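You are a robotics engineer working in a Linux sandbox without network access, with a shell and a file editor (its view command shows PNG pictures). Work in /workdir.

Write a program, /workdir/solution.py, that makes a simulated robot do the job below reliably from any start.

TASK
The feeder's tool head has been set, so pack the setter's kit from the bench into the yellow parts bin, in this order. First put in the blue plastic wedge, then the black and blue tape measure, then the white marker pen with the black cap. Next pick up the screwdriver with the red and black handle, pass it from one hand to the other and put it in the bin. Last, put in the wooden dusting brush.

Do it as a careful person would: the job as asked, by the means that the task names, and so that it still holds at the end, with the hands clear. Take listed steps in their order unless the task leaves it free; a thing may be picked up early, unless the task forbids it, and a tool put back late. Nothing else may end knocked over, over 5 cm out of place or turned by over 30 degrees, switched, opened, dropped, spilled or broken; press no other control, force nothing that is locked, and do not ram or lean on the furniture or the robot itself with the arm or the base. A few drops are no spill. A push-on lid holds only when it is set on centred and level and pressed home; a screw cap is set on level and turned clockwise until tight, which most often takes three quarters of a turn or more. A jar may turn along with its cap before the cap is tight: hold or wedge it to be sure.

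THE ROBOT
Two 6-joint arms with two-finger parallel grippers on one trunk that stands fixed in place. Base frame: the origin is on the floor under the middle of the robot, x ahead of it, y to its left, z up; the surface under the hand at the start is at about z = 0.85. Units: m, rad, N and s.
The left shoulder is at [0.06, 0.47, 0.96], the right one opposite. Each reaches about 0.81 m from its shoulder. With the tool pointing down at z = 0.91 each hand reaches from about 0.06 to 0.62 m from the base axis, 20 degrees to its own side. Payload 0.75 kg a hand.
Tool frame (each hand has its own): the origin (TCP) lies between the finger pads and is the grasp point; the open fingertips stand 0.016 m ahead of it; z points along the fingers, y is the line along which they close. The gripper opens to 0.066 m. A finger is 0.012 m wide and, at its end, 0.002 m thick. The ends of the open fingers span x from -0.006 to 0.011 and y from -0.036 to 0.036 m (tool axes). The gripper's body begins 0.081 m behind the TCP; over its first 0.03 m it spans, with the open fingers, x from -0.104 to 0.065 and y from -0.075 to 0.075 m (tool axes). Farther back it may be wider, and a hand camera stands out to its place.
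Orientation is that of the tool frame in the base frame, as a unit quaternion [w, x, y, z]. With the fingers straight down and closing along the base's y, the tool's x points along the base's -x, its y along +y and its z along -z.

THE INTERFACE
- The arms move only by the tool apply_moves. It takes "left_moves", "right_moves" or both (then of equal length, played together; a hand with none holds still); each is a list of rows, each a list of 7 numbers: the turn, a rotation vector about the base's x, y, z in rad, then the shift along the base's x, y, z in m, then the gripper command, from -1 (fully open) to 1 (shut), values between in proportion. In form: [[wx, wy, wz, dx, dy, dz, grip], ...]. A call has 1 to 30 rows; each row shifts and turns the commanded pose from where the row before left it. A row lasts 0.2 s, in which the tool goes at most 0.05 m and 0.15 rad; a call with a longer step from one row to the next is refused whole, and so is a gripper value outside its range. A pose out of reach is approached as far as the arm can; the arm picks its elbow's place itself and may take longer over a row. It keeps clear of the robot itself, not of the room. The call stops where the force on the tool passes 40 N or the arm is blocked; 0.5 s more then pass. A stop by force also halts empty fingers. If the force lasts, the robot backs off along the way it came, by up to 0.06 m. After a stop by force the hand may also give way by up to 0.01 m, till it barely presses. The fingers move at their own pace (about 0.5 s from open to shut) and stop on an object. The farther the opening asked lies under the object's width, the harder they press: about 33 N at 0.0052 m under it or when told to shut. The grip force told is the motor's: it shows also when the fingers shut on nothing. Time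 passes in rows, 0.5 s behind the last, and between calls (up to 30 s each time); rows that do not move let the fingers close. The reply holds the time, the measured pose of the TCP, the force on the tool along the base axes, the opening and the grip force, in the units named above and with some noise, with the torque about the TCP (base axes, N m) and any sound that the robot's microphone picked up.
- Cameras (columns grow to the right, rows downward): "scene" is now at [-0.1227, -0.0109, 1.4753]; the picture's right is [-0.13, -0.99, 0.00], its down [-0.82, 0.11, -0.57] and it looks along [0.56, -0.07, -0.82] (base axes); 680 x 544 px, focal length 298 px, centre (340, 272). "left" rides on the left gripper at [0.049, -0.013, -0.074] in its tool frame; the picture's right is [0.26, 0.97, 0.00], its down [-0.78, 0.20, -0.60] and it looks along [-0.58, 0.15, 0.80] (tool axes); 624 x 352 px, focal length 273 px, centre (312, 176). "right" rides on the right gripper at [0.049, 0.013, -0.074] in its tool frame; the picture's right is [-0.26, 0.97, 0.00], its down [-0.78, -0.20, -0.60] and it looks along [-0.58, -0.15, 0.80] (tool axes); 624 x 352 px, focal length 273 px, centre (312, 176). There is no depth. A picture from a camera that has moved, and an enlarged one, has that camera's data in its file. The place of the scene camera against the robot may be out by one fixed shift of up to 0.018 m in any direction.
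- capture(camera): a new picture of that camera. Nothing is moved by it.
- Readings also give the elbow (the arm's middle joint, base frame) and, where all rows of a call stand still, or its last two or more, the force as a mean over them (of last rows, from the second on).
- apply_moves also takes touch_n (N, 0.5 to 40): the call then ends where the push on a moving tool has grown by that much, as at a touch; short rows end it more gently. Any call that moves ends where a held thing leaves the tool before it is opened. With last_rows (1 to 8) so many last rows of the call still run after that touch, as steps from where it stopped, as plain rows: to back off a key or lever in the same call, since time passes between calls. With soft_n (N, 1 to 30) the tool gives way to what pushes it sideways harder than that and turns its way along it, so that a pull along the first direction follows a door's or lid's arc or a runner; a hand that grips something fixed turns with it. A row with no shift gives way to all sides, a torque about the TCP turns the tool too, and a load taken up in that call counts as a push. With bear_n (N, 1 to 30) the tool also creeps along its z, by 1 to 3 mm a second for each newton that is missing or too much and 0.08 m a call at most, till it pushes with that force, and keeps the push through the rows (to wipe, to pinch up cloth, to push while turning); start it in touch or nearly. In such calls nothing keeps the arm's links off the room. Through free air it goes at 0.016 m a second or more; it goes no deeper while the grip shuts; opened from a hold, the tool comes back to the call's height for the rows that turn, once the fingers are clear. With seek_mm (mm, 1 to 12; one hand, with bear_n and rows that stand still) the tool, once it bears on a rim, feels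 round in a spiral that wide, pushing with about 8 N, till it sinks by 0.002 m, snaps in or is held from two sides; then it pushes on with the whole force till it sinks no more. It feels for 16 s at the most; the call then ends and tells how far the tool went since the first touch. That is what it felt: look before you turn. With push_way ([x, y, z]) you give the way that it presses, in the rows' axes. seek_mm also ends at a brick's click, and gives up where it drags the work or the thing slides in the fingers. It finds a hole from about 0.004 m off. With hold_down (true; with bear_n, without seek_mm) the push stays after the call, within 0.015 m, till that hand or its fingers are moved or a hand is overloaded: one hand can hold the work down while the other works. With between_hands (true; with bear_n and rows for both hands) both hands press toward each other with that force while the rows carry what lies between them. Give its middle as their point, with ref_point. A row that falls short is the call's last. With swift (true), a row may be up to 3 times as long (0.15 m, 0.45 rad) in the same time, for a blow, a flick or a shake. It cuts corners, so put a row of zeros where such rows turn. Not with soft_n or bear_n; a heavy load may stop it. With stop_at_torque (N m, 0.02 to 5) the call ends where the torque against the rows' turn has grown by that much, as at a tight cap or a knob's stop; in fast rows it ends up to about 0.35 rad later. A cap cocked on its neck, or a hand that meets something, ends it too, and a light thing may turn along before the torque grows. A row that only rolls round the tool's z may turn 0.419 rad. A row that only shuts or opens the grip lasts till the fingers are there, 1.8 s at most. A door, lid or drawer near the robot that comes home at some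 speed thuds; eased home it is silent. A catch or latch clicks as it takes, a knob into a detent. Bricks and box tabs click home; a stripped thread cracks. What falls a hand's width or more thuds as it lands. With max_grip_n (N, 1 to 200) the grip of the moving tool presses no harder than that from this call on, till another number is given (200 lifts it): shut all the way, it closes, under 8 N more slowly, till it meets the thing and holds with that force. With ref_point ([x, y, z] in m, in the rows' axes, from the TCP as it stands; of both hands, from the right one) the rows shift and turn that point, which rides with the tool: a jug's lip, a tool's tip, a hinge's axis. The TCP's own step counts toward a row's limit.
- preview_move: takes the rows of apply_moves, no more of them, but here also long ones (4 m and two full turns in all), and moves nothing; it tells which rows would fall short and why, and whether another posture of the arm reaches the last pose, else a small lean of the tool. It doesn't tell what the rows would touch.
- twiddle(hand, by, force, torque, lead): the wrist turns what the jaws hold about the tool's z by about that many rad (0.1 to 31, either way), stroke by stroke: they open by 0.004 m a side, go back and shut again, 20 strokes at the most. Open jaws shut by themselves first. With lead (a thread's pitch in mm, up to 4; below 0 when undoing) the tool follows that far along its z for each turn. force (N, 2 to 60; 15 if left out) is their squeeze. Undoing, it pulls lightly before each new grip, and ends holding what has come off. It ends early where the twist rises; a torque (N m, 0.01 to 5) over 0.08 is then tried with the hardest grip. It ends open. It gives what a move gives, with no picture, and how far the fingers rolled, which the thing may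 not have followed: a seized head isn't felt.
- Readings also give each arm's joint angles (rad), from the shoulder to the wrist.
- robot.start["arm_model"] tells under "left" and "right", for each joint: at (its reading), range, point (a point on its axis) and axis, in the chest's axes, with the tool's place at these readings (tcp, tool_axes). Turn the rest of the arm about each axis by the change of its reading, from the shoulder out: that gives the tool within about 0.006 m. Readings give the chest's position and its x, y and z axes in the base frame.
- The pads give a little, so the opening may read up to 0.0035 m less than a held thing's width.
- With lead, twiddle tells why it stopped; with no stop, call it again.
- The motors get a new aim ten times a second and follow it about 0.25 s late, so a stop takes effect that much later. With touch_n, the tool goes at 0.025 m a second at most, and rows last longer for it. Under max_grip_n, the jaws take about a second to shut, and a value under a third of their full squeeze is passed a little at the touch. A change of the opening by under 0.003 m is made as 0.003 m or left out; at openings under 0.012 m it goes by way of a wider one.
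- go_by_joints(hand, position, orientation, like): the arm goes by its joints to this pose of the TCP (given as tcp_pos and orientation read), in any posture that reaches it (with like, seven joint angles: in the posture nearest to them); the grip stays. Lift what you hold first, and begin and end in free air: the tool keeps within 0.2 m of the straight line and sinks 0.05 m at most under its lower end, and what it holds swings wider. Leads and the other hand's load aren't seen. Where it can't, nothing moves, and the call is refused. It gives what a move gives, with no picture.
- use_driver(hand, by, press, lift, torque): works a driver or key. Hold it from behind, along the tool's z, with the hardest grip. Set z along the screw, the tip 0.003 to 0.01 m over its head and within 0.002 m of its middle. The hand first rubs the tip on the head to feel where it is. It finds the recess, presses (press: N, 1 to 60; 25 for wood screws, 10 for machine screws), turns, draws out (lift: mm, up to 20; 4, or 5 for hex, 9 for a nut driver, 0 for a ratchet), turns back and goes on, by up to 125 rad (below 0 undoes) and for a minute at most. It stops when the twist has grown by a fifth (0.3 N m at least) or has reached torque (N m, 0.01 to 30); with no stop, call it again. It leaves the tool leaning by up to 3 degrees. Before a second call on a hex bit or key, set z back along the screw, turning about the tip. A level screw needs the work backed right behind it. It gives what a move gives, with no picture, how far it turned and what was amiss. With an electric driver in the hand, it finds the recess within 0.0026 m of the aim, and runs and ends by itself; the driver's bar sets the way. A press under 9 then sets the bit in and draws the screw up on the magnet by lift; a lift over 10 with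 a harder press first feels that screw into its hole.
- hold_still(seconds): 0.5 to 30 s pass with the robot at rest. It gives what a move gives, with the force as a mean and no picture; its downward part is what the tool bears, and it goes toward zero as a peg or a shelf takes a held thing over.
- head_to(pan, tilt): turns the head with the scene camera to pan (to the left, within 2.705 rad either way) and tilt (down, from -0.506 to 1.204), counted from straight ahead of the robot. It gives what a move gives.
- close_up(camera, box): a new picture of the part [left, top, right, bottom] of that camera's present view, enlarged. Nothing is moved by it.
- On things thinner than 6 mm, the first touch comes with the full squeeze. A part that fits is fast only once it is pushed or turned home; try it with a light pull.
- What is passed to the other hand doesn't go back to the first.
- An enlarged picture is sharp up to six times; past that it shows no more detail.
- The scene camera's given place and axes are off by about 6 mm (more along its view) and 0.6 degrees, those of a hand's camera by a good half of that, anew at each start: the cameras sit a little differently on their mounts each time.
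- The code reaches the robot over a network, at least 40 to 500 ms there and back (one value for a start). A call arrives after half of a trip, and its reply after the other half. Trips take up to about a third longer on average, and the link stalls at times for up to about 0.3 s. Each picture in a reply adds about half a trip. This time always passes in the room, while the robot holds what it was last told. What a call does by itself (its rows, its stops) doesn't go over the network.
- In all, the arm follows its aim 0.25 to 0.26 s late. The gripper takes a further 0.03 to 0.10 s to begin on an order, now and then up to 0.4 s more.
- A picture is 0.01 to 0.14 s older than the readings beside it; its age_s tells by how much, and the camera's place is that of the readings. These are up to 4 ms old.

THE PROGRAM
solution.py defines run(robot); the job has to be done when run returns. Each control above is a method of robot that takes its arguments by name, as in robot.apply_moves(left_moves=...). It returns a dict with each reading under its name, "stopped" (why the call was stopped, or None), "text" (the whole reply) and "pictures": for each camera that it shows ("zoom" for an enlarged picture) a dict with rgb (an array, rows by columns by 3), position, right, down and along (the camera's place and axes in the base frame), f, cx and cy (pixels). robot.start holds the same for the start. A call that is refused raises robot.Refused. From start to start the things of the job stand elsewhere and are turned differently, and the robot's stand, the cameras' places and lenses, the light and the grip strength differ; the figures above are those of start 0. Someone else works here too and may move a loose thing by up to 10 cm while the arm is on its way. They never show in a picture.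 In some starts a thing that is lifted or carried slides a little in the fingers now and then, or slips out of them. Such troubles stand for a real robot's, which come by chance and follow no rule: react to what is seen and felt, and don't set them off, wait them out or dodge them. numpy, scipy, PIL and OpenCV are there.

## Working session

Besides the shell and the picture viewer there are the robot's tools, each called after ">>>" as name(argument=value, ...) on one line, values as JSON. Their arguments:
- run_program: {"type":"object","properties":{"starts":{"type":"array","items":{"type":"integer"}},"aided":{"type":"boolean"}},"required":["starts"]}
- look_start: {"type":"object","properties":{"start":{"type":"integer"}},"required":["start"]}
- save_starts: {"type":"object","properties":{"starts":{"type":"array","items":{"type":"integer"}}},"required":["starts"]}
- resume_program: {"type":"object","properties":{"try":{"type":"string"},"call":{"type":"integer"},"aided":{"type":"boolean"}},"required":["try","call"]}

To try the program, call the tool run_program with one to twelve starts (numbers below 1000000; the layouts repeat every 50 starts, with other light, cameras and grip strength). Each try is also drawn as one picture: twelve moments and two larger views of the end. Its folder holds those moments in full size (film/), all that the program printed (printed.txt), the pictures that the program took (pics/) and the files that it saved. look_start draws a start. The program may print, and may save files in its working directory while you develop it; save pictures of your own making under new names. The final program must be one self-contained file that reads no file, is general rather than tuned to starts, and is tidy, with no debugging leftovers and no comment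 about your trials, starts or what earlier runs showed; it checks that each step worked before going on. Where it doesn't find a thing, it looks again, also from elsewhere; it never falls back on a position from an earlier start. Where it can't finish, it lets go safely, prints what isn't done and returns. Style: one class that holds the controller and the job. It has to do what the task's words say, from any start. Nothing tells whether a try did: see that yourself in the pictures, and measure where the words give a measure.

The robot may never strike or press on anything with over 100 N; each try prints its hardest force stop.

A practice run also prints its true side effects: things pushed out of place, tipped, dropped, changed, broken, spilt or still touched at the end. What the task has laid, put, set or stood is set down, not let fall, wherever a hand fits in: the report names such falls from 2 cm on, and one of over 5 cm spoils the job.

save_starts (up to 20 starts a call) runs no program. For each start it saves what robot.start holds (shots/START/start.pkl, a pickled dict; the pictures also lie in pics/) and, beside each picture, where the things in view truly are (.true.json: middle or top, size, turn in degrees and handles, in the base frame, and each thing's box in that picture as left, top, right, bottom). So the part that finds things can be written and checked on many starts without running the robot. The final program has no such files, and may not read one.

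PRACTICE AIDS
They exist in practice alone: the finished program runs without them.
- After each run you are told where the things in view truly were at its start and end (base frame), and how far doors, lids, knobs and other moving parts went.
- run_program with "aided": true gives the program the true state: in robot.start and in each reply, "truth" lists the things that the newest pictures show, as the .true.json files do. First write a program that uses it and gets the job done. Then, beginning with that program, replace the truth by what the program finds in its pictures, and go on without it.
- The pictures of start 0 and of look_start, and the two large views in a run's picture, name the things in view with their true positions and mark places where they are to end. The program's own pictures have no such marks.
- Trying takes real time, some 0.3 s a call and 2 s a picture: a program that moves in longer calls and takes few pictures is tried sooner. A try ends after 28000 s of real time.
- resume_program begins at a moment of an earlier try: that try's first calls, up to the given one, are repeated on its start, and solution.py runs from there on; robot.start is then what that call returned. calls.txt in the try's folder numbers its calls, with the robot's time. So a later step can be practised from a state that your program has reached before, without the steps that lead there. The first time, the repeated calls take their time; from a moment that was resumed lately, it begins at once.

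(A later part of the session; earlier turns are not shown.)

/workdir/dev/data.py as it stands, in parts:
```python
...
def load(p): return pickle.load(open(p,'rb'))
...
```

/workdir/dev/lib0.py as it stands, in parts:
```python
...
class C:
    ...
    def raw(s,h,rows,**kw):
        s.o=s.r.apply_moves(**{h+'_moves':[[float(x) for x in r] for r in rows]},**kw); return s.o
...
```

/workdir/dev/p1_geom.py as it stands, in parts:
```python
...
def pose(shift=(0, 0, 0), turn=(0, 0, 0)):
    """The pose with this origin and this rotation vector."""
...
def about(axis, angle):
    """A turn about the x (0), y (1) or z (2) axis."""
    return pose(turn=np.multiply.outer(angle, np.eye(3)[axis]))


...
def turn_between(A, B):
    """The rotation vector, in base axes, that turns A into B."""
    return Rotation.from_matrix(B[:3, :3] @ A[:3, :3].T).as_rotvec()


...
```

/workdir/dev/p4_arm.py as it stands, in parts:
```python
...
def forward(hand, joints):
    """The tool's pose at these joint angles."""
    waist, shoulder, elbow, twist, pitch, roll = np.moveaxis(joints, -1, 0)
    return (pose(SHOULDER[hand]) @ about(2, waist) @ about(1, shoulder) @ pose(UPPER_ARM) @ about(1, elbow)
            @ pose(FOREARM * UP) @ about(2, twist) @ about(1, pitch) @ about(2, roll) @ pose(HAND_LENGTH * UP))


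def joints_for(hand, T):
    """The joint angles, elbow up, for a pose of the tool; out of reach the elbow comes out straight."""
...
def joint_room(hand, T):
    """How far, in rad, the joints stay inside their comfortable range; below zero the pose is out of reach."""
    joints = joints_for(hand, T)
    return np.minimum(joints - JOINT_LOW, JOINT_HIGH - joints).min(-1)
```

```bash
cd /workdir; ls; ls dev runs; wc -l dev/*.py; cat dev/build.sh; cat dev/p1_geom.py dev/p2_model.py
```

```text
dev
pics
runs
shots
solution.py
start0
tmp
dev:
build.sh
common.py
data.py
dbg.py
e1.py
e2.py
e3.py
e4.py
e5.py
fitfinger.py
fitshape.py
lib0.py
mont.py
p1_geom.py
p2_model.py
p3_vision.py
p4_arm.py
shapes.json
shapes_p.py

runs:
002_start1
003_start1
004_start0
005_start0
005_start10
005_start12
005_start2
005_start3
005_start5
005_start7
005_start8
006_start16
007_start1
007_start4
007_start6
   16 dev/common.py
   11 dev/data.py
   14 dev/dbg.py
   28 dev/e1.py
   36 dev/e2.py
   14 dev/e3.py
   33 dev/e4.py
   32 dev/e5.py
   60 dev/fitfinger.py
   66 dev/fitshape.py
   44 dev/lib0.py
    9 dev/mont.py
   72 dev/p1_geom.py
   58 dev/p2_model.py
  161 dev/p3_vision.py
   37 dev/p4_arm.py
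   31 dev/shapes_p.py
  722 total
#!/bin/bash
# usage: build.sh file...   (dev import headers up to the #---8<--- mark are dropped)
for f in "$@"; do if grep -q '^#---8<---' $f; then sed '1,/^#---8<---/d' $f; else cat $f; fi; done > /workdir/solution.py
import itertools
from types import SimpleNamespace as Record

import cv2
import numpy as np
from scipy.ndimage import map_coordinates
from scipy.spatial.transform import Rotation

# ---------------------------------------------------------------- geometry
# Poses are 4 x 4 matrices in the base frame; most helpers also take stacks of them.

BENCH = 0.85
UP = np.array([0.0, 0.0, 1.0])


def pose(shift=(0, 0, 0), turn=(0, 0, 0)):
    """The pose with this origin and this rotation vector."""
    shift, turn = np.broadcast_arrays(np.asarray(shift, float), np.asarray(turn, float))
    T = np.zeros(shift.shape[:-1] + (4, 4))
    T[..., :3, :3] = Rotation.from_rotvec(turn.reshape(-1, 3).copy()).as_matrix().reshape(shift.shape + (3,))
    T[..., :3, 3] = shift
    T[..., 3, 3] = 1
    return T


def about(axis, angle):
    """A turn about the x (0), y (1) or z (2) axis."""
    return pose(turn=np.multiply.outer(angle, np.eye(3)[axis]))


def inverse(T):
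    return np.linalg.inv(T)


def apply(T, points):
    return np.asarray(points, float) @ np.swapaxes(T[..., :3, :3], -1, -2) + T[..., None, :3, 3]


def shifted(T, shift):
    """T moved along the base axes."""
    return pose(shift) @ T


def turn_between(A, B):
    """The rotation vector, in base axes, that turns A into B."""
    return Rotation.from_matrix(B[:3, :3] @ A[:3, :3].T).as_rotvec()


def distance(A, B):
    return float(np.linalg.norm(A[:3, 3] - B[:3, 3]))


def unit(v):
    return v / np.maximum(np.linalg.norm(v, axis=-1, keepdims=True), 1e-12)


def block(xs, ys, zs):
    return np.array(list(itertools.product(xs, ys, zs)), float)


def lathe(*profile):
    """Points of a body of revolution about x, from (x, radius) pairs."""
    a = np.linspace(0, 2 * np.pi, 20, endpoint=False)
    return np.array([(x, r * np.cos(t), r * np.sin(t)) for x, r in profile for t in a])


def rounded(xs, ys, zs, r):
    """Points of a block whose edges are rounded by r."""
    core = block(*[(lo + r, hi - r) for lo, hi in (xs, ys, zs)])
    ball = unit(np.array([d for d in itertools.product((-1, 0, 1), repeat=3) if any(d)], float))
    middle = core.mean(0)
    return np.array([c + r * d for c in core for d in ball if np.all(d * (c - middle) >= 0)])
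from p1_geom import *
#---8<---


# ---------------------------------------------------------------- shapes
# A shape is a list of convex parts, each (colour, corner points), about the middle of the thing.

def prism(profile, half_width):
    """An outline in x and z, drawn out along y."""
    return np.array([(x, y, z) for x, z in profile for y in (-half_width, half_width)])


def disc(radius, start=0.0, end=2 * np.pi):
    return [(radius * np.cos(a), radius * np.sin(a)) for a in np.linspace(start, end, 17)]


def bin_shape():
    """The bin: x across, y from its low front to its back; the walls lean out a little."""
    full, low = (-0.0625, 0.0618), (-0.0625, 0.0066)
    across, front, back = (-0.0716, 0.0716), (-0.1166, -0.1136), (0.1139, 0.1169)
    parts = [block(across, back, full), block(across, front, low), block(across, (-0.1166, 0.1169), (-0.0625, -0.0585))]
    for side in (-1, 1):
        parts.append(np.vstack([block([side * 0.0746], (-0.1136, 0.1139), full),
                                block([side * 0.0716], (-0.1166, 0.1169), full)]))
        parts.append(block((side * 0.0635, side * 0.0716), front, full))
    for points in parts:
        points[:, :2] *= 1 - 0.2 * (0.0618 - points[:, 2:])
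    return [("yellow", points) for points in parts]


def finger_shape(gap, whole=False):
    """The two fingers in the tool frame: their pointed halves, or with the bulging roots as well."""
    parts = [np.vstack([block((-0.0018, 0.0081), (0.0004, 0.0024), [0.016]),
                        block((-0.0211, 0.0198), (0.0055, 0.0255), [-0.04])])]
    if whole:
        parts.append(np.vstack([block((-0.022, 0.022), (0.005, 0.026), (-0.04, -0.066)),
                                block((-0.029, 0.028), (0.005, 0.029), (-0.047, -0.058))]))
    return [("dark", (points + [0, gap / 2, 0]) * [1, side, 1]) for points in parts for side in (-1, 1)]


SHAPES = {
    "bin": bin_shape(),
    "wedge": [("blue", prism([(-0.07, -0.011), (-0.07, -0.0097), (0.042, 0.0107), (0.07, 0.0107), (0.07, -0.011)],
                             0.0188))],
    "tape": [("case", prism(disc(0.034, 0, np.pi) + [(-0.036, -0.0335), (0.037, -0.0335)], 0.0138)),
             ("case", prism(disc(0.024), 0.016)),
             ("case", prism([(0.02, 0.0325), (0.0285, 0.0245), (0.015, 0.015)], 0.006))],
    "marker": [("dark", lathe((0.0188, 0.0096), (0.0637, 0.0096), (0.0668, 0.008))),
               ("white", lathe((-0.061, 0.0085), (0.0188, 0.0085))),
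               ("dark", lathe((-0.068, 0.0078), (-0.067, 0.0087), (-0.061, 0.0087)))],
    "screwdriver": [("red", lathe((-0.1015, 0.007), (-0.0995, 0.0125), (-0.094, 0.0167), (-0.0855, 0.017))),
                    ("dark", lathe((-0.0855, 0.017), (-0.045, 0.0172), (-0.0244, 0.0128))),
                    ("red", lathe((-0.0244, 0.0128), (-0.008, 0.0136), (-0.0035, 0.0122))),
                    ("steel", lathe((-0.0035, 0.003), (0.087, 0.003))),
                    ("dark", lathe((0.087, 0.003), (0.097, 0.003), (0.102, 0.001)))],
    "brush": [("wood", rounded((-0.065, 0.065), (-0.018, 0.018), (0.0057, 0.023), 0.0055)),
              ("dark", block((-0.0605, 0.0605), (-0.0158, 0.0158), (-0.023, 0.0057)))],
}
```

```bash
cd /workdir; cat dev/p3_vision.py dev/p4_arm.py
```

```text
from p1_geom import *
#---8<---


# ---------------------------------------------------------------- pictures

def make_view(picture):
    """A picture with its camera's pose and a soft mask for each colour of the kit."""
    camera = np.eye(4)
    camera[:3, :3] = Rotation.from_matrix(np.stack([picture[k] for k in ("right", "down", "along")], 1)).as_matrix()
    camera[:3, 3] = picture["position"]
    rgb = cv2.GaussianBlur(np.asarray(picture["rgb"], np.float32), (0, 0), 0.7)
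    view = Record(camera=camera, f=picture["f"], centre=np.array([picture["cx"], picture["cy"]]) - 0.5,
                  rgb=rgb, hidden=np.zeros(rgb.shape[:2], np.uint8))
    view.colours = colour_masks(rgb, bench_colour(rgb))
    return view


def bench_colour(rgb):
    """The colour of the grey bench top, which serves as the picture's white."""
    pixels = rgb[::4, ::4].reshape(-1, 3) + 1
    level = pixels.mean(1)
    grey = (np.ptp(pixels, axis=1) < 0.3 * pixels.max(1)) & (level > 0.55 * np.percentile(level, 90))
    if grey.mean() < 0.02:
        return np.full(3, max(np.percentile(pixels.max(1), 90), 60.0))
    white = np.median(pixels[grey], axis=0)
    unclipped = grey & (pixels.max(1) < 250)
    if unclipped.mean() > 0.02:
        white = white.mean() * np.median(pixels[unclipped] / level[unclipped, None], axis=0)
    return white


def colour_masks(rgb, white):
    def ramp(x, start, end):
        return np.clip((x - start) / (end - start), 0, 1)

    r, g, b = np.moveaxis((rgb + 6) / (white + 6), -1, 0).astype(np.float32)
    warm, sunny, level = np.log(r / g), np.log(g / b), np.maximum(np.maximum(r, g), b)
    lit = ramp(level, 0.15, 0.28)
    masks = {
        "blue": ramp(-warm - sunny, 0.5, 0.8) * lit,
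        "yellow": ramp(sunny - warm, 0.3, 0.5) * ramp(warm, -0.15, -0.05) * lit,
        "wood": ramp(warm, 0.08, 0.17) * ramp(warm, 0.6, 0.45) * ramp(sunny, 0.12, 0.22)
        * ramp(sunny - warm, 0.45, 0.28) * lit,
        "red": ramp(warm, 0.35, 0.6) * ramp(sunny - warm, 0.0, -0.2) * lit,
    }
    plain = ramp(np.abs(warm) + np.abs(sunny), 0.5, 0.3)
    masks["dark"] = ramp(level, 0.68, 0.45) * np.maximum(plain, 1 - lit)
    masks["case"] = np.maximum(masks["dark"], masks["blue"])
    masks["white"] = ramp(level, 0.55, 0.8) * plain
    masks["steel"] = plain
    return masks


def project(view, points, camera=None):
    local = apply(inverse(view.camera if camera is None else camera), points)
    return view.centre + view.f * local[..., :2] / np.maximum(local[..., 2:], 0.005)


def sample(image, pixels, outside=0):
    """The image's values at these (column, row) places; pixels is a grid of them."""
    return cv2.remap(image, pixels.astype(np.float32), None, cv2.INTER_LINEAR, borderValue=outside)


def paint(mask, pixels, value=1):
    """Fills the convex hull of these pixels."""
    hull = cv2.convexHull(np.round(np.clip(pixels, -8000, 8000) * 8).astype(np.int32))
    cv2.fillConvexPoly(mask, hull, value, shift=3)


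def inside(polygon, pixels):
    """Which pixels lie in the convex polygon, whose corners are in OpenCV's order."""
    side = np.roll(polygon, -1, 0) - polygon
    offset = pixels[:, None] - polygon
    return np.all(side[:, 0] * offset[..., 1] - side[:, 1] * offset[..., 0] >= 0, axis=1)


def outline(view, parts, T, camera, spacing=5.0):
    """The visible outline of each part: (colour, points in the thing's frame, pixels, outward normals)."""
    hulls = []
    for colour, vertices in parts:
        pixels = project(view, apply(T, vertices), camera)
        order = cv2.convexHull(pixels.astype(np.float32), returnPoints=False)[:, 0]
        depth = np.linalg.norm(apply(T, vertices).mean(0) - camera[:3, 3])
        hulls.append((colour, vertices[order], pixels[order], depth))
    height, width = view.hidden.shape
    for colour, corners, polygon, depth in hulls:
        if colour in ("white", "steel") or len(corners) < 3:
            continue
        side = np.roll(polygon, -1, 0) - polygon
        length = np.linalg.norm(side, axis=1)
        ends = np.cumsum(length)
        along = np.linspace(0, ends[-1], int(np.clip(ends[-1] / spacing, 12, 250)), endpoint=False)
        edge = np.searchsorted(ends, along, side="right")
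        share = 1 - (ends[edge] - along) / np.maximum(length[edge], 1e-9)
        points = corners[edge] + share[:, None] * (np.roll(corners, -1, 0) - corners)[edge]
        pixels = project(view, apply(T, points), camera)
        normals = unit(side[edge, ::-1] * [1, -1])
        seen = np.all((pixels > 3) & (pixels < [width - 4, height - 4]), axis=1)
        for other_colour, _, other, other_depth in hulls:
            if other is not polygon and (other_colour == colour or other_depth < depth):
                seen &= ~inside(other, pixels + 2 * normals)
        if seen.any():
            yield colour, points[seen], pixels[seen], normals[seen]


def find_edges(view, colour, pixels, normals, reach):
    """Looks along each normal for where the colour ends: (offset in pixels, found, open to view)."""
    half = 4
    steps = np.arange(-reach - half, reach + half + 1)
    line = pixels[:, None] + steps[:, None] * normals[:, None]
    blocked = sample(view.hidden, line, 1) > 0
    total = np.cumsum(np.pad(sample(view.colours[colour], line), ((0, 0), (1, 0))), axis=1)
    k = np.arange(half, len(steps) - half)
    drop = (total[:, k] - total[:, k - half] - total[:, k + half + 1] + total[:, k + 1]) / half
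    shut = np.cumsum(np.pad(blocked, ((0, 0), (1, 0))), axis=1)
    free = shut[:, k + half + 1] == shut[:, k - half]
    best = np.argmax(drop * free * (1 - 0.4 * np.abs(steps[k]) / reach), axis=1)
    rows = np.arange(len(pixels))
    found = (drop * free)[rows, best] > 0.3
    # The edge itself lies where the picture changes fastest.
    fine = steps[k][best][:, None] + np.arange(-3, 3.1, 0.5)
    profile = sample(view.rgb, pixels[:, None] + fine[..., None] * normals[:, None])
    slope = np.einsum("nkc,nc->nk", np.diff(profile, axis=1), unit(profile[:, -1] - profile[:, 0]))
    weight = np.maximum(slope - 0.5 * slope.max(1, keepdims=True), 0) + 1e-9
    return (weight * (fine[:, :-1] + 0.25)).sum(1) / weight.sum(1), found, free[:, reach]


def fit_outlines(scene, spread, reaches=(16, 10, 6, 4, 3)):
    """Finds the parameters that lay the models' outlines on the pictures' edges.

    scene(x) lists (view, parts, pose of the thing, pose of the camera); spread is the standard deviation
    expected of each parameter. Returns x, the share of the visible outline that matched, and x's covariance.
    """
    spread = np.asarray(spread, float)
    x, matched, information = np.zeros(len(spread)), 0.0, np.eye(len(spread))
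    for reach in reaches:
        marks, visible = [], 0
        for index, (view, parts, T, camera) in enumerate(scene(x * spread)):
            for colour, points, pixels, normals in outline(view, parts, T, camera):
                offset, found, free = find_edges(view, colour, pixels, normals, reach)
                visible += (free | found).sum()
                marks.append((index, points[found], normals[found], (pixels * normals).sum(1)[found] + offset[found]))
        if sum(len(mark[1]) for mark in marks) < 8:
            return x * spread, 0.0, np.diag(spread ** 2)

        def misfit(x):
            models = scene(x * spread)
            return np.concatenate([(project(models[i][0], apply(models[i][2], points), models[i][3]) * normals).sum(1)
                                   - edge for i, points, normals, edge in marks])

        error = misfit(x)
        jacobian = np.stack([(misfit(x + step) - error) / 1e-3 for step in 1e-3 * np.eye(len(x))], 1)
        move = np.zeros(len(x))
        for scale in (reach, reach / 2, reach / 3, reach / 4):
            weight = 1 / (1 + ((error + jacobian @ move) / max(scale, 1.0)) ** 2) ** 2 / (2.0 + reach / 4) ** 2
            information = jacobian.T @ (weight[:, None] * jacobian) + np.eye(len(x))
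            move = -np.linalg.solve(information, jacobian.T @ (weight * error) + x)
        x = x + move
        matched = float((np.abs(error + jacobian @ move) < 2.5).sum() / max(visible, 1))
    return x * spread, matched, np.linalg.inv(information) * np.outer(spread, spread)
from p1_geom import *
#---8<---


# ---------------------------------------------------------------- arms
# Joints: waist, shoulder, elbow, forearm roll, wrist pitch, wrist roll (counted as for the right arm).

SHOULDER = {"left": np.array([0.06, 0.47, 0.96]), "right": np.array([0.06, -0.47, 0.96])}
UPPER_ARM, FOREARM, HAND_LENGTH = np.array([0.06, 0.0, 0.3]), 0.3, 0.2
JOINT_LOW = np.array([-1.9, -1.2, 0.55, -2.6, 0.3, -2.85])
JOINT_HIGH = np.array([1.9, 1.15, 2.75, 2.6, 2.1, 2.85])


def forward(hand, joints):
    """The tool's pose at these joint angles."""
    waist, shoulder, elbow, twist, pitch, roll = np.moveaxis(joints, -1, 0)
    return (pose(SHOULDER[hand]) @ about(2, waist) @ about(1, shoulder) @ pose(UPPER_ARM) @ about(1, elbow)
            @ pose(FOREARM * UP) @ about(2, twist) @ about(1, pitch) @ about(2, roll) @ pose(HAND_LENGTH * UP))


def joints_for(hand, T):
    """The joint angles, elbow up, for a pose of the tool; out of reach the elbow comes out straight."""
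    wrist = T[..., :3, 3] - HAND_LENGTH * T[..., :3, 2] - SHOULDER[hand]
    upper, crook = np.linalg.norm(UPPER_ARM), np.arctan2(UPPER_ARM[0], UPPER_ARM[2])
    bend = np.arccos(np.clip(((wrist ** 2).sum(-1) - upper ** 2 - FOREARM ** 2) / (2 * upper * FOREARM), -1, 1))
    waist = np.arctan2(wrist[..., 1], wrist[..., 0])
    shoulder = (np.arctan2(np.hypot(wrist[..., 0], wrist[..., 1]), wrist[..., 2]) - crook
                - np.arctan2(FOREARM * np.sin(bend), upper + FOREARM * np.cos(bend)))
    R = np.swapaxes(about(2, waist) @ about(1, shoulder + bend + crook), -1, -2) @ T
    return np.stack([waist, shoulder, bend + crook, np.arctan2(R[..., 1, 2], R[..., 0, 2]),
                     np.arccos(np.clip(R[..., 2, 2], -1, 1)), np.arctan2(R[..., 2, 1], -R[..., 2, 0])], -1)


def joint_room(hand, T):
    """How far, in rad, the joints stay inside their comfortable range; below zero the pose is out of reach."""
    joints = joints_for(hand, T)
    return np.minimum(joints - JOINT_LOW, JOINT_HIGH - joints).min(-1)
```

```bash
cd /workdir; cat dev/lib0.py dev/data.py dev/dbg.py dev/common.py dev/e5.py dev/mont.py
```

```text
import numpy as np, cv2, time, pickle
from scipy.spatial.transform import Rotation as Rot
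np.set_printoptions(precision=4, suppress=True, linewidth=160)
DOWN=np.array([[-1,0,0],[0,1,0],[0,0,-1.]])
SH={'left':np.array([.06,.47,.96]),'right':np.array([.06,-.47,.96])}
def rv(v): return Rot.from_rotvec(np.array(v,float)).as_matrix()
def Rq(q): return Rot.from_quat([q[1],q[2],q[3],q[0]]).as_matrix()
def unit(v): v=np.array(v,float); return v/np.linalg.norm(v)
def frame(z,y):
    z=unit(z); y=np.array(y,float); y=unit(y-z*(y@z)); return np.stack([np.cross(y,z),y,z],1)
class C:
    def __init__(s,robot):
        s.r=robot; s.o=robot.start; s.g={'left':-1,'right':-1}; s.log=[]
    def pose(s,h): return np.array(s.o[h+'_tcp_pos']),Rq(s.o[h+'_orientation'])
    def raw(s,h,rows,**kw):
        s.o=s.r.apply_moves(**{h+'_moves':[[float(x) for x in r] for r in rows]},**kw); return s.o
    def go(s,step=0.04,rstep=0.13,hold=0,kw={},quiet=False,**T):
        n=1
        for h,(p,R) in T.items():
            p0,R0=s.pose(h)
            n=max(n,int(np.ceil(np.linalg.norm(np.array(p)-p0)/step)),int(np.ceil(Rot.from_matrix(R@R0.T).magnitude()/rstep)))
        rows={}
        for h,(p,R) in T.items():
            p0,R0=s.pose(h); w=Rot.from_matrix(R@R0.T).as_rotvec()
            rows[h]=[[*(w/n),*((p-p0)/n),s.g[h]]]*n+[[0]*6+[s.g[h]]]*hold
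        for i in range(0,n+hold,30):
            s.o=s.r.apply_moves(**{h+'_moves':[[float(x) for x in r] for r in v[i:i+30]] for h,v in rows.items()},**kw)
        for h,(p,R) in T.items():
            q,Q=s.pose(h)
            if not quiet: print('%.1f'%s.o['t'],h,np.array(p),'err',((q-p)*1000).round(1),np.degrees(Rot.from_matrix(Q@R.T).as_rotvec()).round(1),'F',s.o[h+'_force'],'gap',s.o[h+'_finger_gap'],s.o['stopped'])
        return s.o
    def shot(s,cam,tag='',box=None):
        o=s.r.capture(camera=cam) if box is None else s.r.close_up(camera=cam,box=[int(b) for b in box])
        pic=o['pictures'][cam if box is None else 'zoom']
        s.log.append(dict(cam=cam,tag=tag,pic=pic,truth=o.get('truth'),o={k:v for k,v in s.o.items() if k not in('pictures','text','truth')}))
        return pic
    def save(s): pickle.dump(s.log,open('log.pkl','wb'))
def proj(pic,P):
    d=np.array(P,float)-pic['position']
    z=d@pic['along']
    return np.stack([pic['cx']+pic['f']*(d@pic['right'])/z,pic['cy']+pic['f']*(d@pic['down'])/z],-1)
def things(t):
    t=t['things'] if isinstance(t,dict) else t
    return {x['name']:x for x in t}
import pickle,glob,numpy as np,cv2
SHORT={'pile wedge':'wedge','parts bin':'bin','tape measure':'tape','marker pen':'marker','cross screwdriver':'screwdriver','dusting brush':'brush'}
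def truth(t):
    t=t['things'] if isinstance(t,dict) else t
    return {SHORT[x['name']]:x for x in t if x['name'] in SHORT}
def load(p): return pickle.load(open(p,'rb'))
def bgr(pic): return np.ascontiguousarray(pic['rgb'][...,::-1])
def grid(ims,cols):
    ims=list(ims)
    while len(ims)%cols: ims.append(ims[0]*0)
    return np.vstack([np.hstack(ims[i:i+cols]) for i in range(0,len(ims),cols)])
from p3_vision import *
def draw(view,parts,T,camera=None,im=None,col=(255,0,255),reach=4):
    camera=view.camera if camera is None else camera
    if im is None:
        im=np.ascontiguousarray(view.rgb[...,::-1]).astype(np.uint8); im[view.hidden>0]=im[view.hidden>0]//2+np.array([0,50,0],np.uint8)
    for c,pts,px,nr in outline(view,parts,T,camera):
        for u in px: cv2.circle(im,tuple(np.round(u*4).astype(int)),4,col,-1,cv2.LINE_AA,2)
    return im
def classes(view):
    C={'blue':(255,0,0),'yellow':(0,255,255),'wood':(0,110,200),'red':(0,0,255),'dark':(0,0,0)}
    im=np.full(view.rgb.shape,200.)
    for k,c in C.items():
        m=view.colours[k][...,None]; im=im*(1-m)+m*np.array(c)
    return im.astype(np.uint8)
from data import *
from dbg import *
from p2_model import *
def tool(o,h):
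    q=o[h+'_orientation']; T=np.eye(4); T[:3,:3]=Rotation.from_quat([*q[1:],q[0]]).as_matrix(); T[:3,3]=o[h+'_tcp_pos']; return T
HALF={'wedge':.011,'marker':.009,'screwdriver':.0102,'brush':.023,'tape':.0335,'bin':.0625}
def true_pose(n,t):
    return pose([t['centre'][0],t['centre'][1],BENCH+HALF[n]],[0,0,np.radians(t['yaw'])])@about(1,.056 if n=='screwdriver' else 0)
def mount(pic,o,h):
    v=make_view(pic); v.hidden[280:]=1; v.hidden[:,:70]=1; v.hidden[:,-70:]=1; T=tool(o,h)
    x,m,_=fit_outlines(lambda x:[(v,finger_shape(o[h+'_finger_gap']),T,v.camera@pose(x[:3],x[3:]))],[.002,.002,.004]+[.003]*3,(24,14,8,5,4))
    return inverse(T)@v.camera@pose(x[:3],x[3:]),m
def hand_view(pic,o,h,M):
    v=make_view(pic); v.tool=tool(o,h); v.camera=v.tool@M
    for c,p in finger_shape(o[h+'_finger_gap'],True): paint(v.hidden,project(v,apply(v.tool,p)))
    v.hidden=cv2.dilate(v.hidden,np.ones((9,9),np.uint8)); return v
def run(robot):
    c=C(robot); rng=np.random.default_rng(1)
    def go(h,T):
        for k in range(2):
            cur=np.eye(4); cur[:3,3],cur[:3,:3]=c.pose(h)
            q0,q1=joints_for(h,cur),joints_for(h,T)
            n=2
            while True:
                P=forward(h,q0+np.linspace(0,1,n+1)[:,None]*(q1-q0))
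                rows=[[*turn_between(a,b),*(b-a)[:3,3],-1] for a,b in zip(P,P[1:])]
                R=np.array(rows)
                if np.linalg.norm(R[:,:3],axis=1).max()<.14 and np.linalg.norm(R[:,3:6],axis=1).max()<.045: break
                n+=1
            for i in range(0,n,30): c.raw(h,rows[i:i+30])
            cur[:3,3],cur[:3,:3]=c.pose(h)
            c.errs.append((k,distance(cur,T)))
    c.errs=[]
    c.go(left=([0.25,0.47,1.16],DOWN),right=([0.25,-0.47,1.16],DOWN),quiet=True)
    robot.head_to(pan=0,tilt=0.85)
    pic=c.shot('scene','base')
    T=things(c.log[-1]['truth']); B=np.array(T['parts bin']['centre'])
    for h in ('left','right'):
        c.shot(h,'park'); n=0
        while n<11:
            G=pose([*(B[:2]+rng.uniform(-.2,.2,2)),rng.uniform(1.05,1.1)],[*rng.uniform(-.55,.55,2),0])@about(2,rng.uniform(-3.1,3.1))@about(1,np.pi)
            d=inverse(G)@[*B,1]; d=unit(d[:3]-[.049,0,-.074])
            if joint_room(h,G)<0.03 or d@[-.35,0,.937]<.975 or G[2,3]-.081*G[2,2]-.11*np.hypot(G[2,0],G[2,1])<1.05: continue
            go(h,G); c.shot(h,'v%d'%n); n+=1
        go(h,pose([.25,SH[h][1],1.16])@about(1,np.pi))
    print([round(e*1000) for k,e in c.errs if k==0],[round(e*1000) for k,e in c.errs if k==1])
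    c.log.append(dict(cam='start',o={k:v for k,v in robot.start.items()}))
    c.save()
import sys,cv2,numpy as np
out,cols,w=sys.argv[1],int(sys.argv[2]),int(sys.argv[3])
ims=[cv2.imread(f) for f in sys.argv[4:]]
ims=[cv2.resize(i,(w,int(i.shape[0]*w/i.shape[1])),interpolation=cv2.INTER_AREA) for i in ims]
h=max(i.shape[0] for i in ims)
ims=[np.pad(i,((0,h-i.shape[0]),(0,0),(0,0))) for i in ims]
for i,f in zip(ims,sys.argv[4:]): cv2.putText(i,f.split('/')[-1][:-4],(3,14),0,0.45,(255,0,255),1)
while len(ims)%cols: ims.append(ims[0]*0)
cv2.imwrite(out,np.vstack([np.hstack(ims[i:i+cols]) for i in range(0,len(ims),cols)]))
```

View /workdir/start0/pics/000_scene.png

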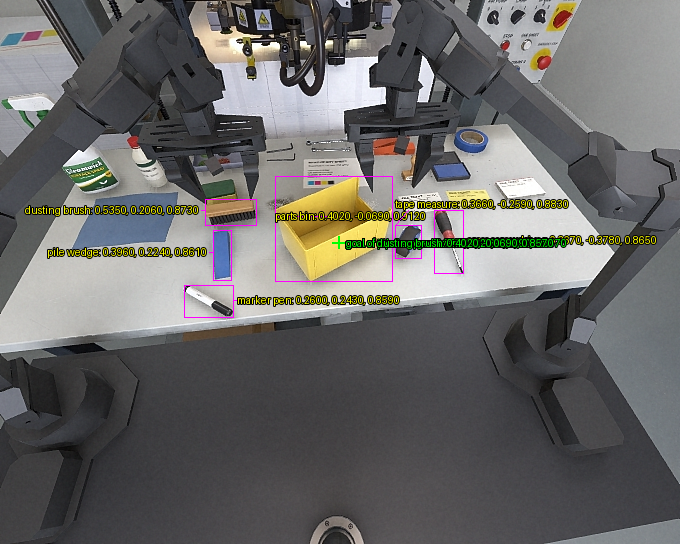

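```bash
cd /workdir; ls runs/005_start0 runs/005_start0/pics | head -50; cat runs/006_start16/calls.txt | head -30; python3 - <<'E'
import pickle,sys
sys.path.insert(0,'dev')
from data import *
s=load('shots/0/start.pkl'); print(s.keys()); print(s['text']); print(s['arm_model'])
L=load('runs/005_start0/log.pkl'); print(L[0]['truth'])
E
```

```text
runs/005_start0:
calls.txt
film
film.png
log.pkl
pics
printed.txt
solution.py

runs/005_start0/pics:
000_left.json
000_left.png
000_right.json
000_right.png
000_scene.json
000_scene.png
003_scene.json
003_scene.png
004_zoom.json
004_zoom.png
005_zoom.json
005_zoom.png
006_zoom.json
006_zoom.png
007_zoom.json
007_zoom.png
008_zoom.json
008_zoom.png
009_zoom.json
009_zoom.png
010_zoom.json
010_zoom.png
011_zoom.json
011_zoom.png
1 2.4 s apply_moves
2 3.5 s head_to
3 3.5 s capture
4 7.0 s apply_moves
5 7.9 s apply_moves
6 9.1 s apply_moves
7 10.2 s apply_moves
8 10.3 s capture
9 11.3 s apply_moves
10 12.8 s apply_moves
11 12.9 s capture
12 14.8 s apply_moves
13 14.8 s capture
14 16.2 s apply_moves
15 16.3 s capture
16 19.6 s apply_moves
17 19.7 s capture
18 19.8 s close_up
19 21.2 s apply_moves
20 21.2 s close_up
21 22.6 s apply_moves
22 25.0 s apply_moves
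23 26.2 s apply_moves
24 27.4 s apply_moves
25 28.6 s apply_moves
26 28.6 s capture
27 29.5 s apply_moves
28 31.0 s apply_moves
29 31.1 s capture
30 33.7 s apply_moves
dict_keys(['stopped', 'text', 't', 'left_tcp_pos', 'left_orientation', 'left_force', 'left_torque', 'left_finger_gap', 'left_finger_force', 'left_joint angles', 'left_elbow', 'right_tcp_pos', 'right_orientation', 'right_force', 'right_torque', 'right_finger_gap', 'right_finger_force', 'right_joint angles', 'right_elbow', 'chest position', 'chest axes', 'head pan, tilt', 'pictures', 'arm_model'])
t: 0.0
left_tcp_pos: [0.2665, 0.1158, 1.1617]
left_orientation: [-0.003, 0.0, 1.0, 0.004]
left_force: [0.1, 0.8, 0.4]
left_torque: [0.06, 0.02, -0.01]
left_finger_gap: 0.066
left_finger_force: 0.0
left_joint angles: [1.044, 0.286, 0.0, 0.834, 0.0, 2.032, 1.042]
left_elbow: [0.1311, 0.3471, 1.231]
right_tcp_pos: [0.2576, -0.1334, 1.1616]
right_orientation: [-0.002, 0.0, 1.0, -0.004]
right_force: [-0.2, 0.6, -0.3]
right_torque: [0.02, -0.03, -0.06]
right_finger_gap: 0.066
right_finger_force: 0.1
right_joint angles: [1.04, 0.195, 0.0, 0.969, 0.0, 1.988, 1.038]
right_elbow: [0.119, -0.3689, 1.243]
chest position: [0.0, 0.0002, 0.96]
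chest axes: [[1.0, -0.0002, 0.0], [0.0002, 1.0, 0.0], [0.0, 0.0, 1.0]]
head pan, tilt: [-0.129, 0.969]
{'left': {'at': [1.04318, 0.28606, 0.00017, 0.83479, 0.00035, 2.03121, 1.04179], 'range': [[-3.05433, 3.05433], [-1.81514, 1.22173], [0.0, 0.0], [0.03491, 3.10669], [-3.05433, 3.05433], [-1.8326, 2.19911], [-3.05433, 3.05433]], 'point': [[0.06, 0.47, -0.0481], [0.06, 0.47, 0.0], [0.06, 0.47, 0.0], [0.1314, 0.3475, 0.271], [0.2221, 0.1919, 0.358], [0.2674, 0.1141, 0.4015], [0.2668, 0.115, 0.2967]], 'axis': [[0.0, 0.0, -1.0], [0.864, 0.5035, 0.0], [0.0, 0.0, 0.0], [0.864, 0.5035, 0.0], [-0.4534, 0.778, -0.4349], [0.8641, 0.5034, -0.0004], [0.0056, -0.0089, 0.9999]], 'slides': [False, False, False, False, False, False, False], 'tcp': [0.2664, 0.1159, 0.2018], 'tool_axes': [[-1.0, 0.0006, 0.0048], [0.0007, 1.0, 0.0089], [-0.0048, 0.0089, -0.9999]]}, 'right': {'at': [1.04057, 0.19565, 0.0, 0.96831, -0.00087, 1.9881, 1.03865], 'range': [[-3.05433, 3.05433], [-1.81514, 1.22173], [0.0, 0.0], [0.03491, 3.10669], [-3.05433, 3.05433], [-1.8326, 2.19911], [-3.05433, 3.05433]], 'point': [[0.06, -0.47, -0.048], [0.06, -0.47, 0.0], [0.06, -0.47, 0.0], [0.119, -0.3693, 0.2827], [0.2119, -0.2108, 0.3618], [0.2584, -0.1316, 0.4014], [0.2579, -0.1326, 0.2966]], 'axis': [[0.0, 0.0, 1.0], [-0.8627, 0.5057, 0.0], [0.0, 0.0, 0.0], [-0.8627, 0.5057, 0.0], [0.4644, 0.7923, 0.3956], [-0.8626, 0.506, -0.0008], [-0.0047, -0.0096, -0.9999]], 'slides': [False, False, False, False, False, False, False], 'tcp': [0.2575, -0.1335, 0.2017], 'tool_axes': [[-1.0, -0.0009, 0.0039], [-0.0009, 1.0, -0.0096], [-0.0039, -0.0096, -0.9999]]}}
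[{'name': 'pile wedge', 'centre': [0.396, 0.224, 0.861], 'size': [0.14, 0.038, 0.022], 'yaw': 5.0, 'tilt': 0, 'foot_top_z': [0.85, 0.872]}, {'name': 'parts bin', 'centre': [0.402, -0.069, 0.912], 'size': [0.15, 0.235, 0.125], 'yaw': 25.0, 'tilt': 0, 'foot_top_z': [0.85, 0.975], 'handles': [[0.451, -0.173, 0.915]]}, {'name': 'tape measure', 'centre': [0.366, -0.259, 0.883], 'size': [0.072, 0.032, 0.067], 'yaw': -43.0, 'tilt': 1, 'foot_top_z': [0.85, 0.917]}, {'name': 'marker pen', 'centre': [0.26, 0.243, 0.859], 'size': [0.135, 0.02, 0.018], 'yaw': -126.0, 'tilt': 0, 'foot_top_z': [0.85, 0.868]}, {'name': 'cross screwdriver', 'centre': [0.367, -0.378, 0.865], 'size': [0.204, 0.034, 0.031], 'yaw': 179.0, 'tilt': 0, 'foot_top_z': [0.85, 0.881], 'handles': [[0.423, -0.379, 0.865]]}, {'name': 'dusting brush', 'centre': [0.535, 0.206, 0.873], 'size': [0.13, 0.036, 0.046], 'yaw': -85.0, 'tilt': 0, 'foot_top_z': [0.85, 0.896]}, {'name': 'pile ticket', 'centre': [0.53, -0.5, 0.85], 'corners': [[0.571, -0.439, 0.851], [0.495, -0.435, 0.85], [0.489, -0.562, 0.85], [0.565, -0.566, 0.85]], 'top_z': 0.851, 'own_corners': [[0.495, -0.435, 0.85], [0.489, -0.562, 0.85], [0.565, -0.566, 0.85], [0.571, -0.439, 0.851]], 'lies_open': 1.0}, {'name': 'pile ticket', 'centre': [0.53, -0.35, 0.85], 'corners': [[0.57, -0.412, 0.851], [0.566, -0.285, 0.85], [0.49, -0.288, 0.85], [0.494, -0.415, 0.85]], 'top_z': 0.851, 'own_corners': [[0.49, -0.288, 0.85], [0.494, -0.415, 0.85], [0.57, -0.412, 0.851], [0.566, -0.285, 0.85]], 'lies_open': 1.0}, {'name': 'wiping cloth', 'centre': [0.567, 0.498, 0.851], 'corners': [[0.665, 0.381, 0.851], [0.662, 0.618, 0.851], [0.461, 0.618, 0.851], [0.464, 0.381, 0.851]], 'top_z': 0.852, 'own_corners': [[0.461, 0.618, 0.851], [0.464, 0.381, 0.851], [0.665, 0.381, 0.851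], [0.662, 0.618, 0.851]], 'lies_open': 1.0}]
```

```bash
cd /workdir; cat > dev/e6.py <<'E'
def run(robot):
    c=C(robot); rng=np.random.default_rng(2); h='left'
    def cur():
        T=np.eye(4); T[:3,3],T[:3,:3]=c.pose(h); return T
    S=Record(cmd=cur()); L=[]
    def send(q1,tag,step=0.045,hold=0):
        q0=joints_for(h,S.cmd); n=1
        while True:
            P=forward(h,q0+np.linspace(0,1,n+1)[:,None]*(q1-q0))
            rows=[[*turn_between(a,b),*(b-a)[:3,3],-1] for a,b in zip(P,P[1:])]
            R=np.array(rows)
            if np.linalg.norm(R[:,:3],axis=1).max()<.14 and np.linalg.norm(R[:,3:6],axis=1).max()<step: break
            n+=1
        rows+=[[0]*6+[-1]]*hold
        for i in range(0,len(rows),30): c.raw(h,rows[i:i+30])
        S.cmd=P[-1]; note(tag,q0,q1)
    def note(tag,q0,q1):
        q=joints_for(h,cur()); L.append((tag,q0,q1,q,c.o['text']))
        print('%5.1f %-6s dcmd %s lag %s pos %s goal %s'%(c.o['t'],tag,np.round((q1-q0)*1000).astype(int),np.round((q-q1)*1000).astype(int),np.round((cur()-S.cmd)[:3,3]*1000).astype(int),np.round((cur()-S.goal)[:3,3]*1000).astype(int)),c.o['stopped'] or '')
    for i in range(7):
        while True:
            G=pose([rng.uniform(.3,.6),rng.uniform(.1,.45),rng.uniform(1.0,1.12)],[*rng.uniform(-.4,.4,2),0])@about(2,rng.uniform(-2,2))@about(1,np.pi)
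            if joint_room(h,G)>0.05: break
        S.goal=G; g=joints_for(h,G)
        send(g,'long')
        if i%2:
            c.o=robot.hold_still(seconds=1.0); note('still',g,g)
        for k in range(3):
            send(joints_for(h,S.cmd)+g-joints_for(h,cur()),'corr')
    pickle.dump(L,open('log.pkl','wb'))
E
cd dev; ./build.sh p1_geom.py p4_arm.py <(sed 's/^def unit/def unit0/' lib0.py) e6.py 2>&1; grep -c "class C" ../solution.py; sed 's/^def unit(/def unit0(/' lib0.py > /tmp/l0.py; ./build.sh p1_geom.py p4_arm.py /tmp/l0.py e6.py; grep -c "class C" ../solution.py
```

```text
0
1
```

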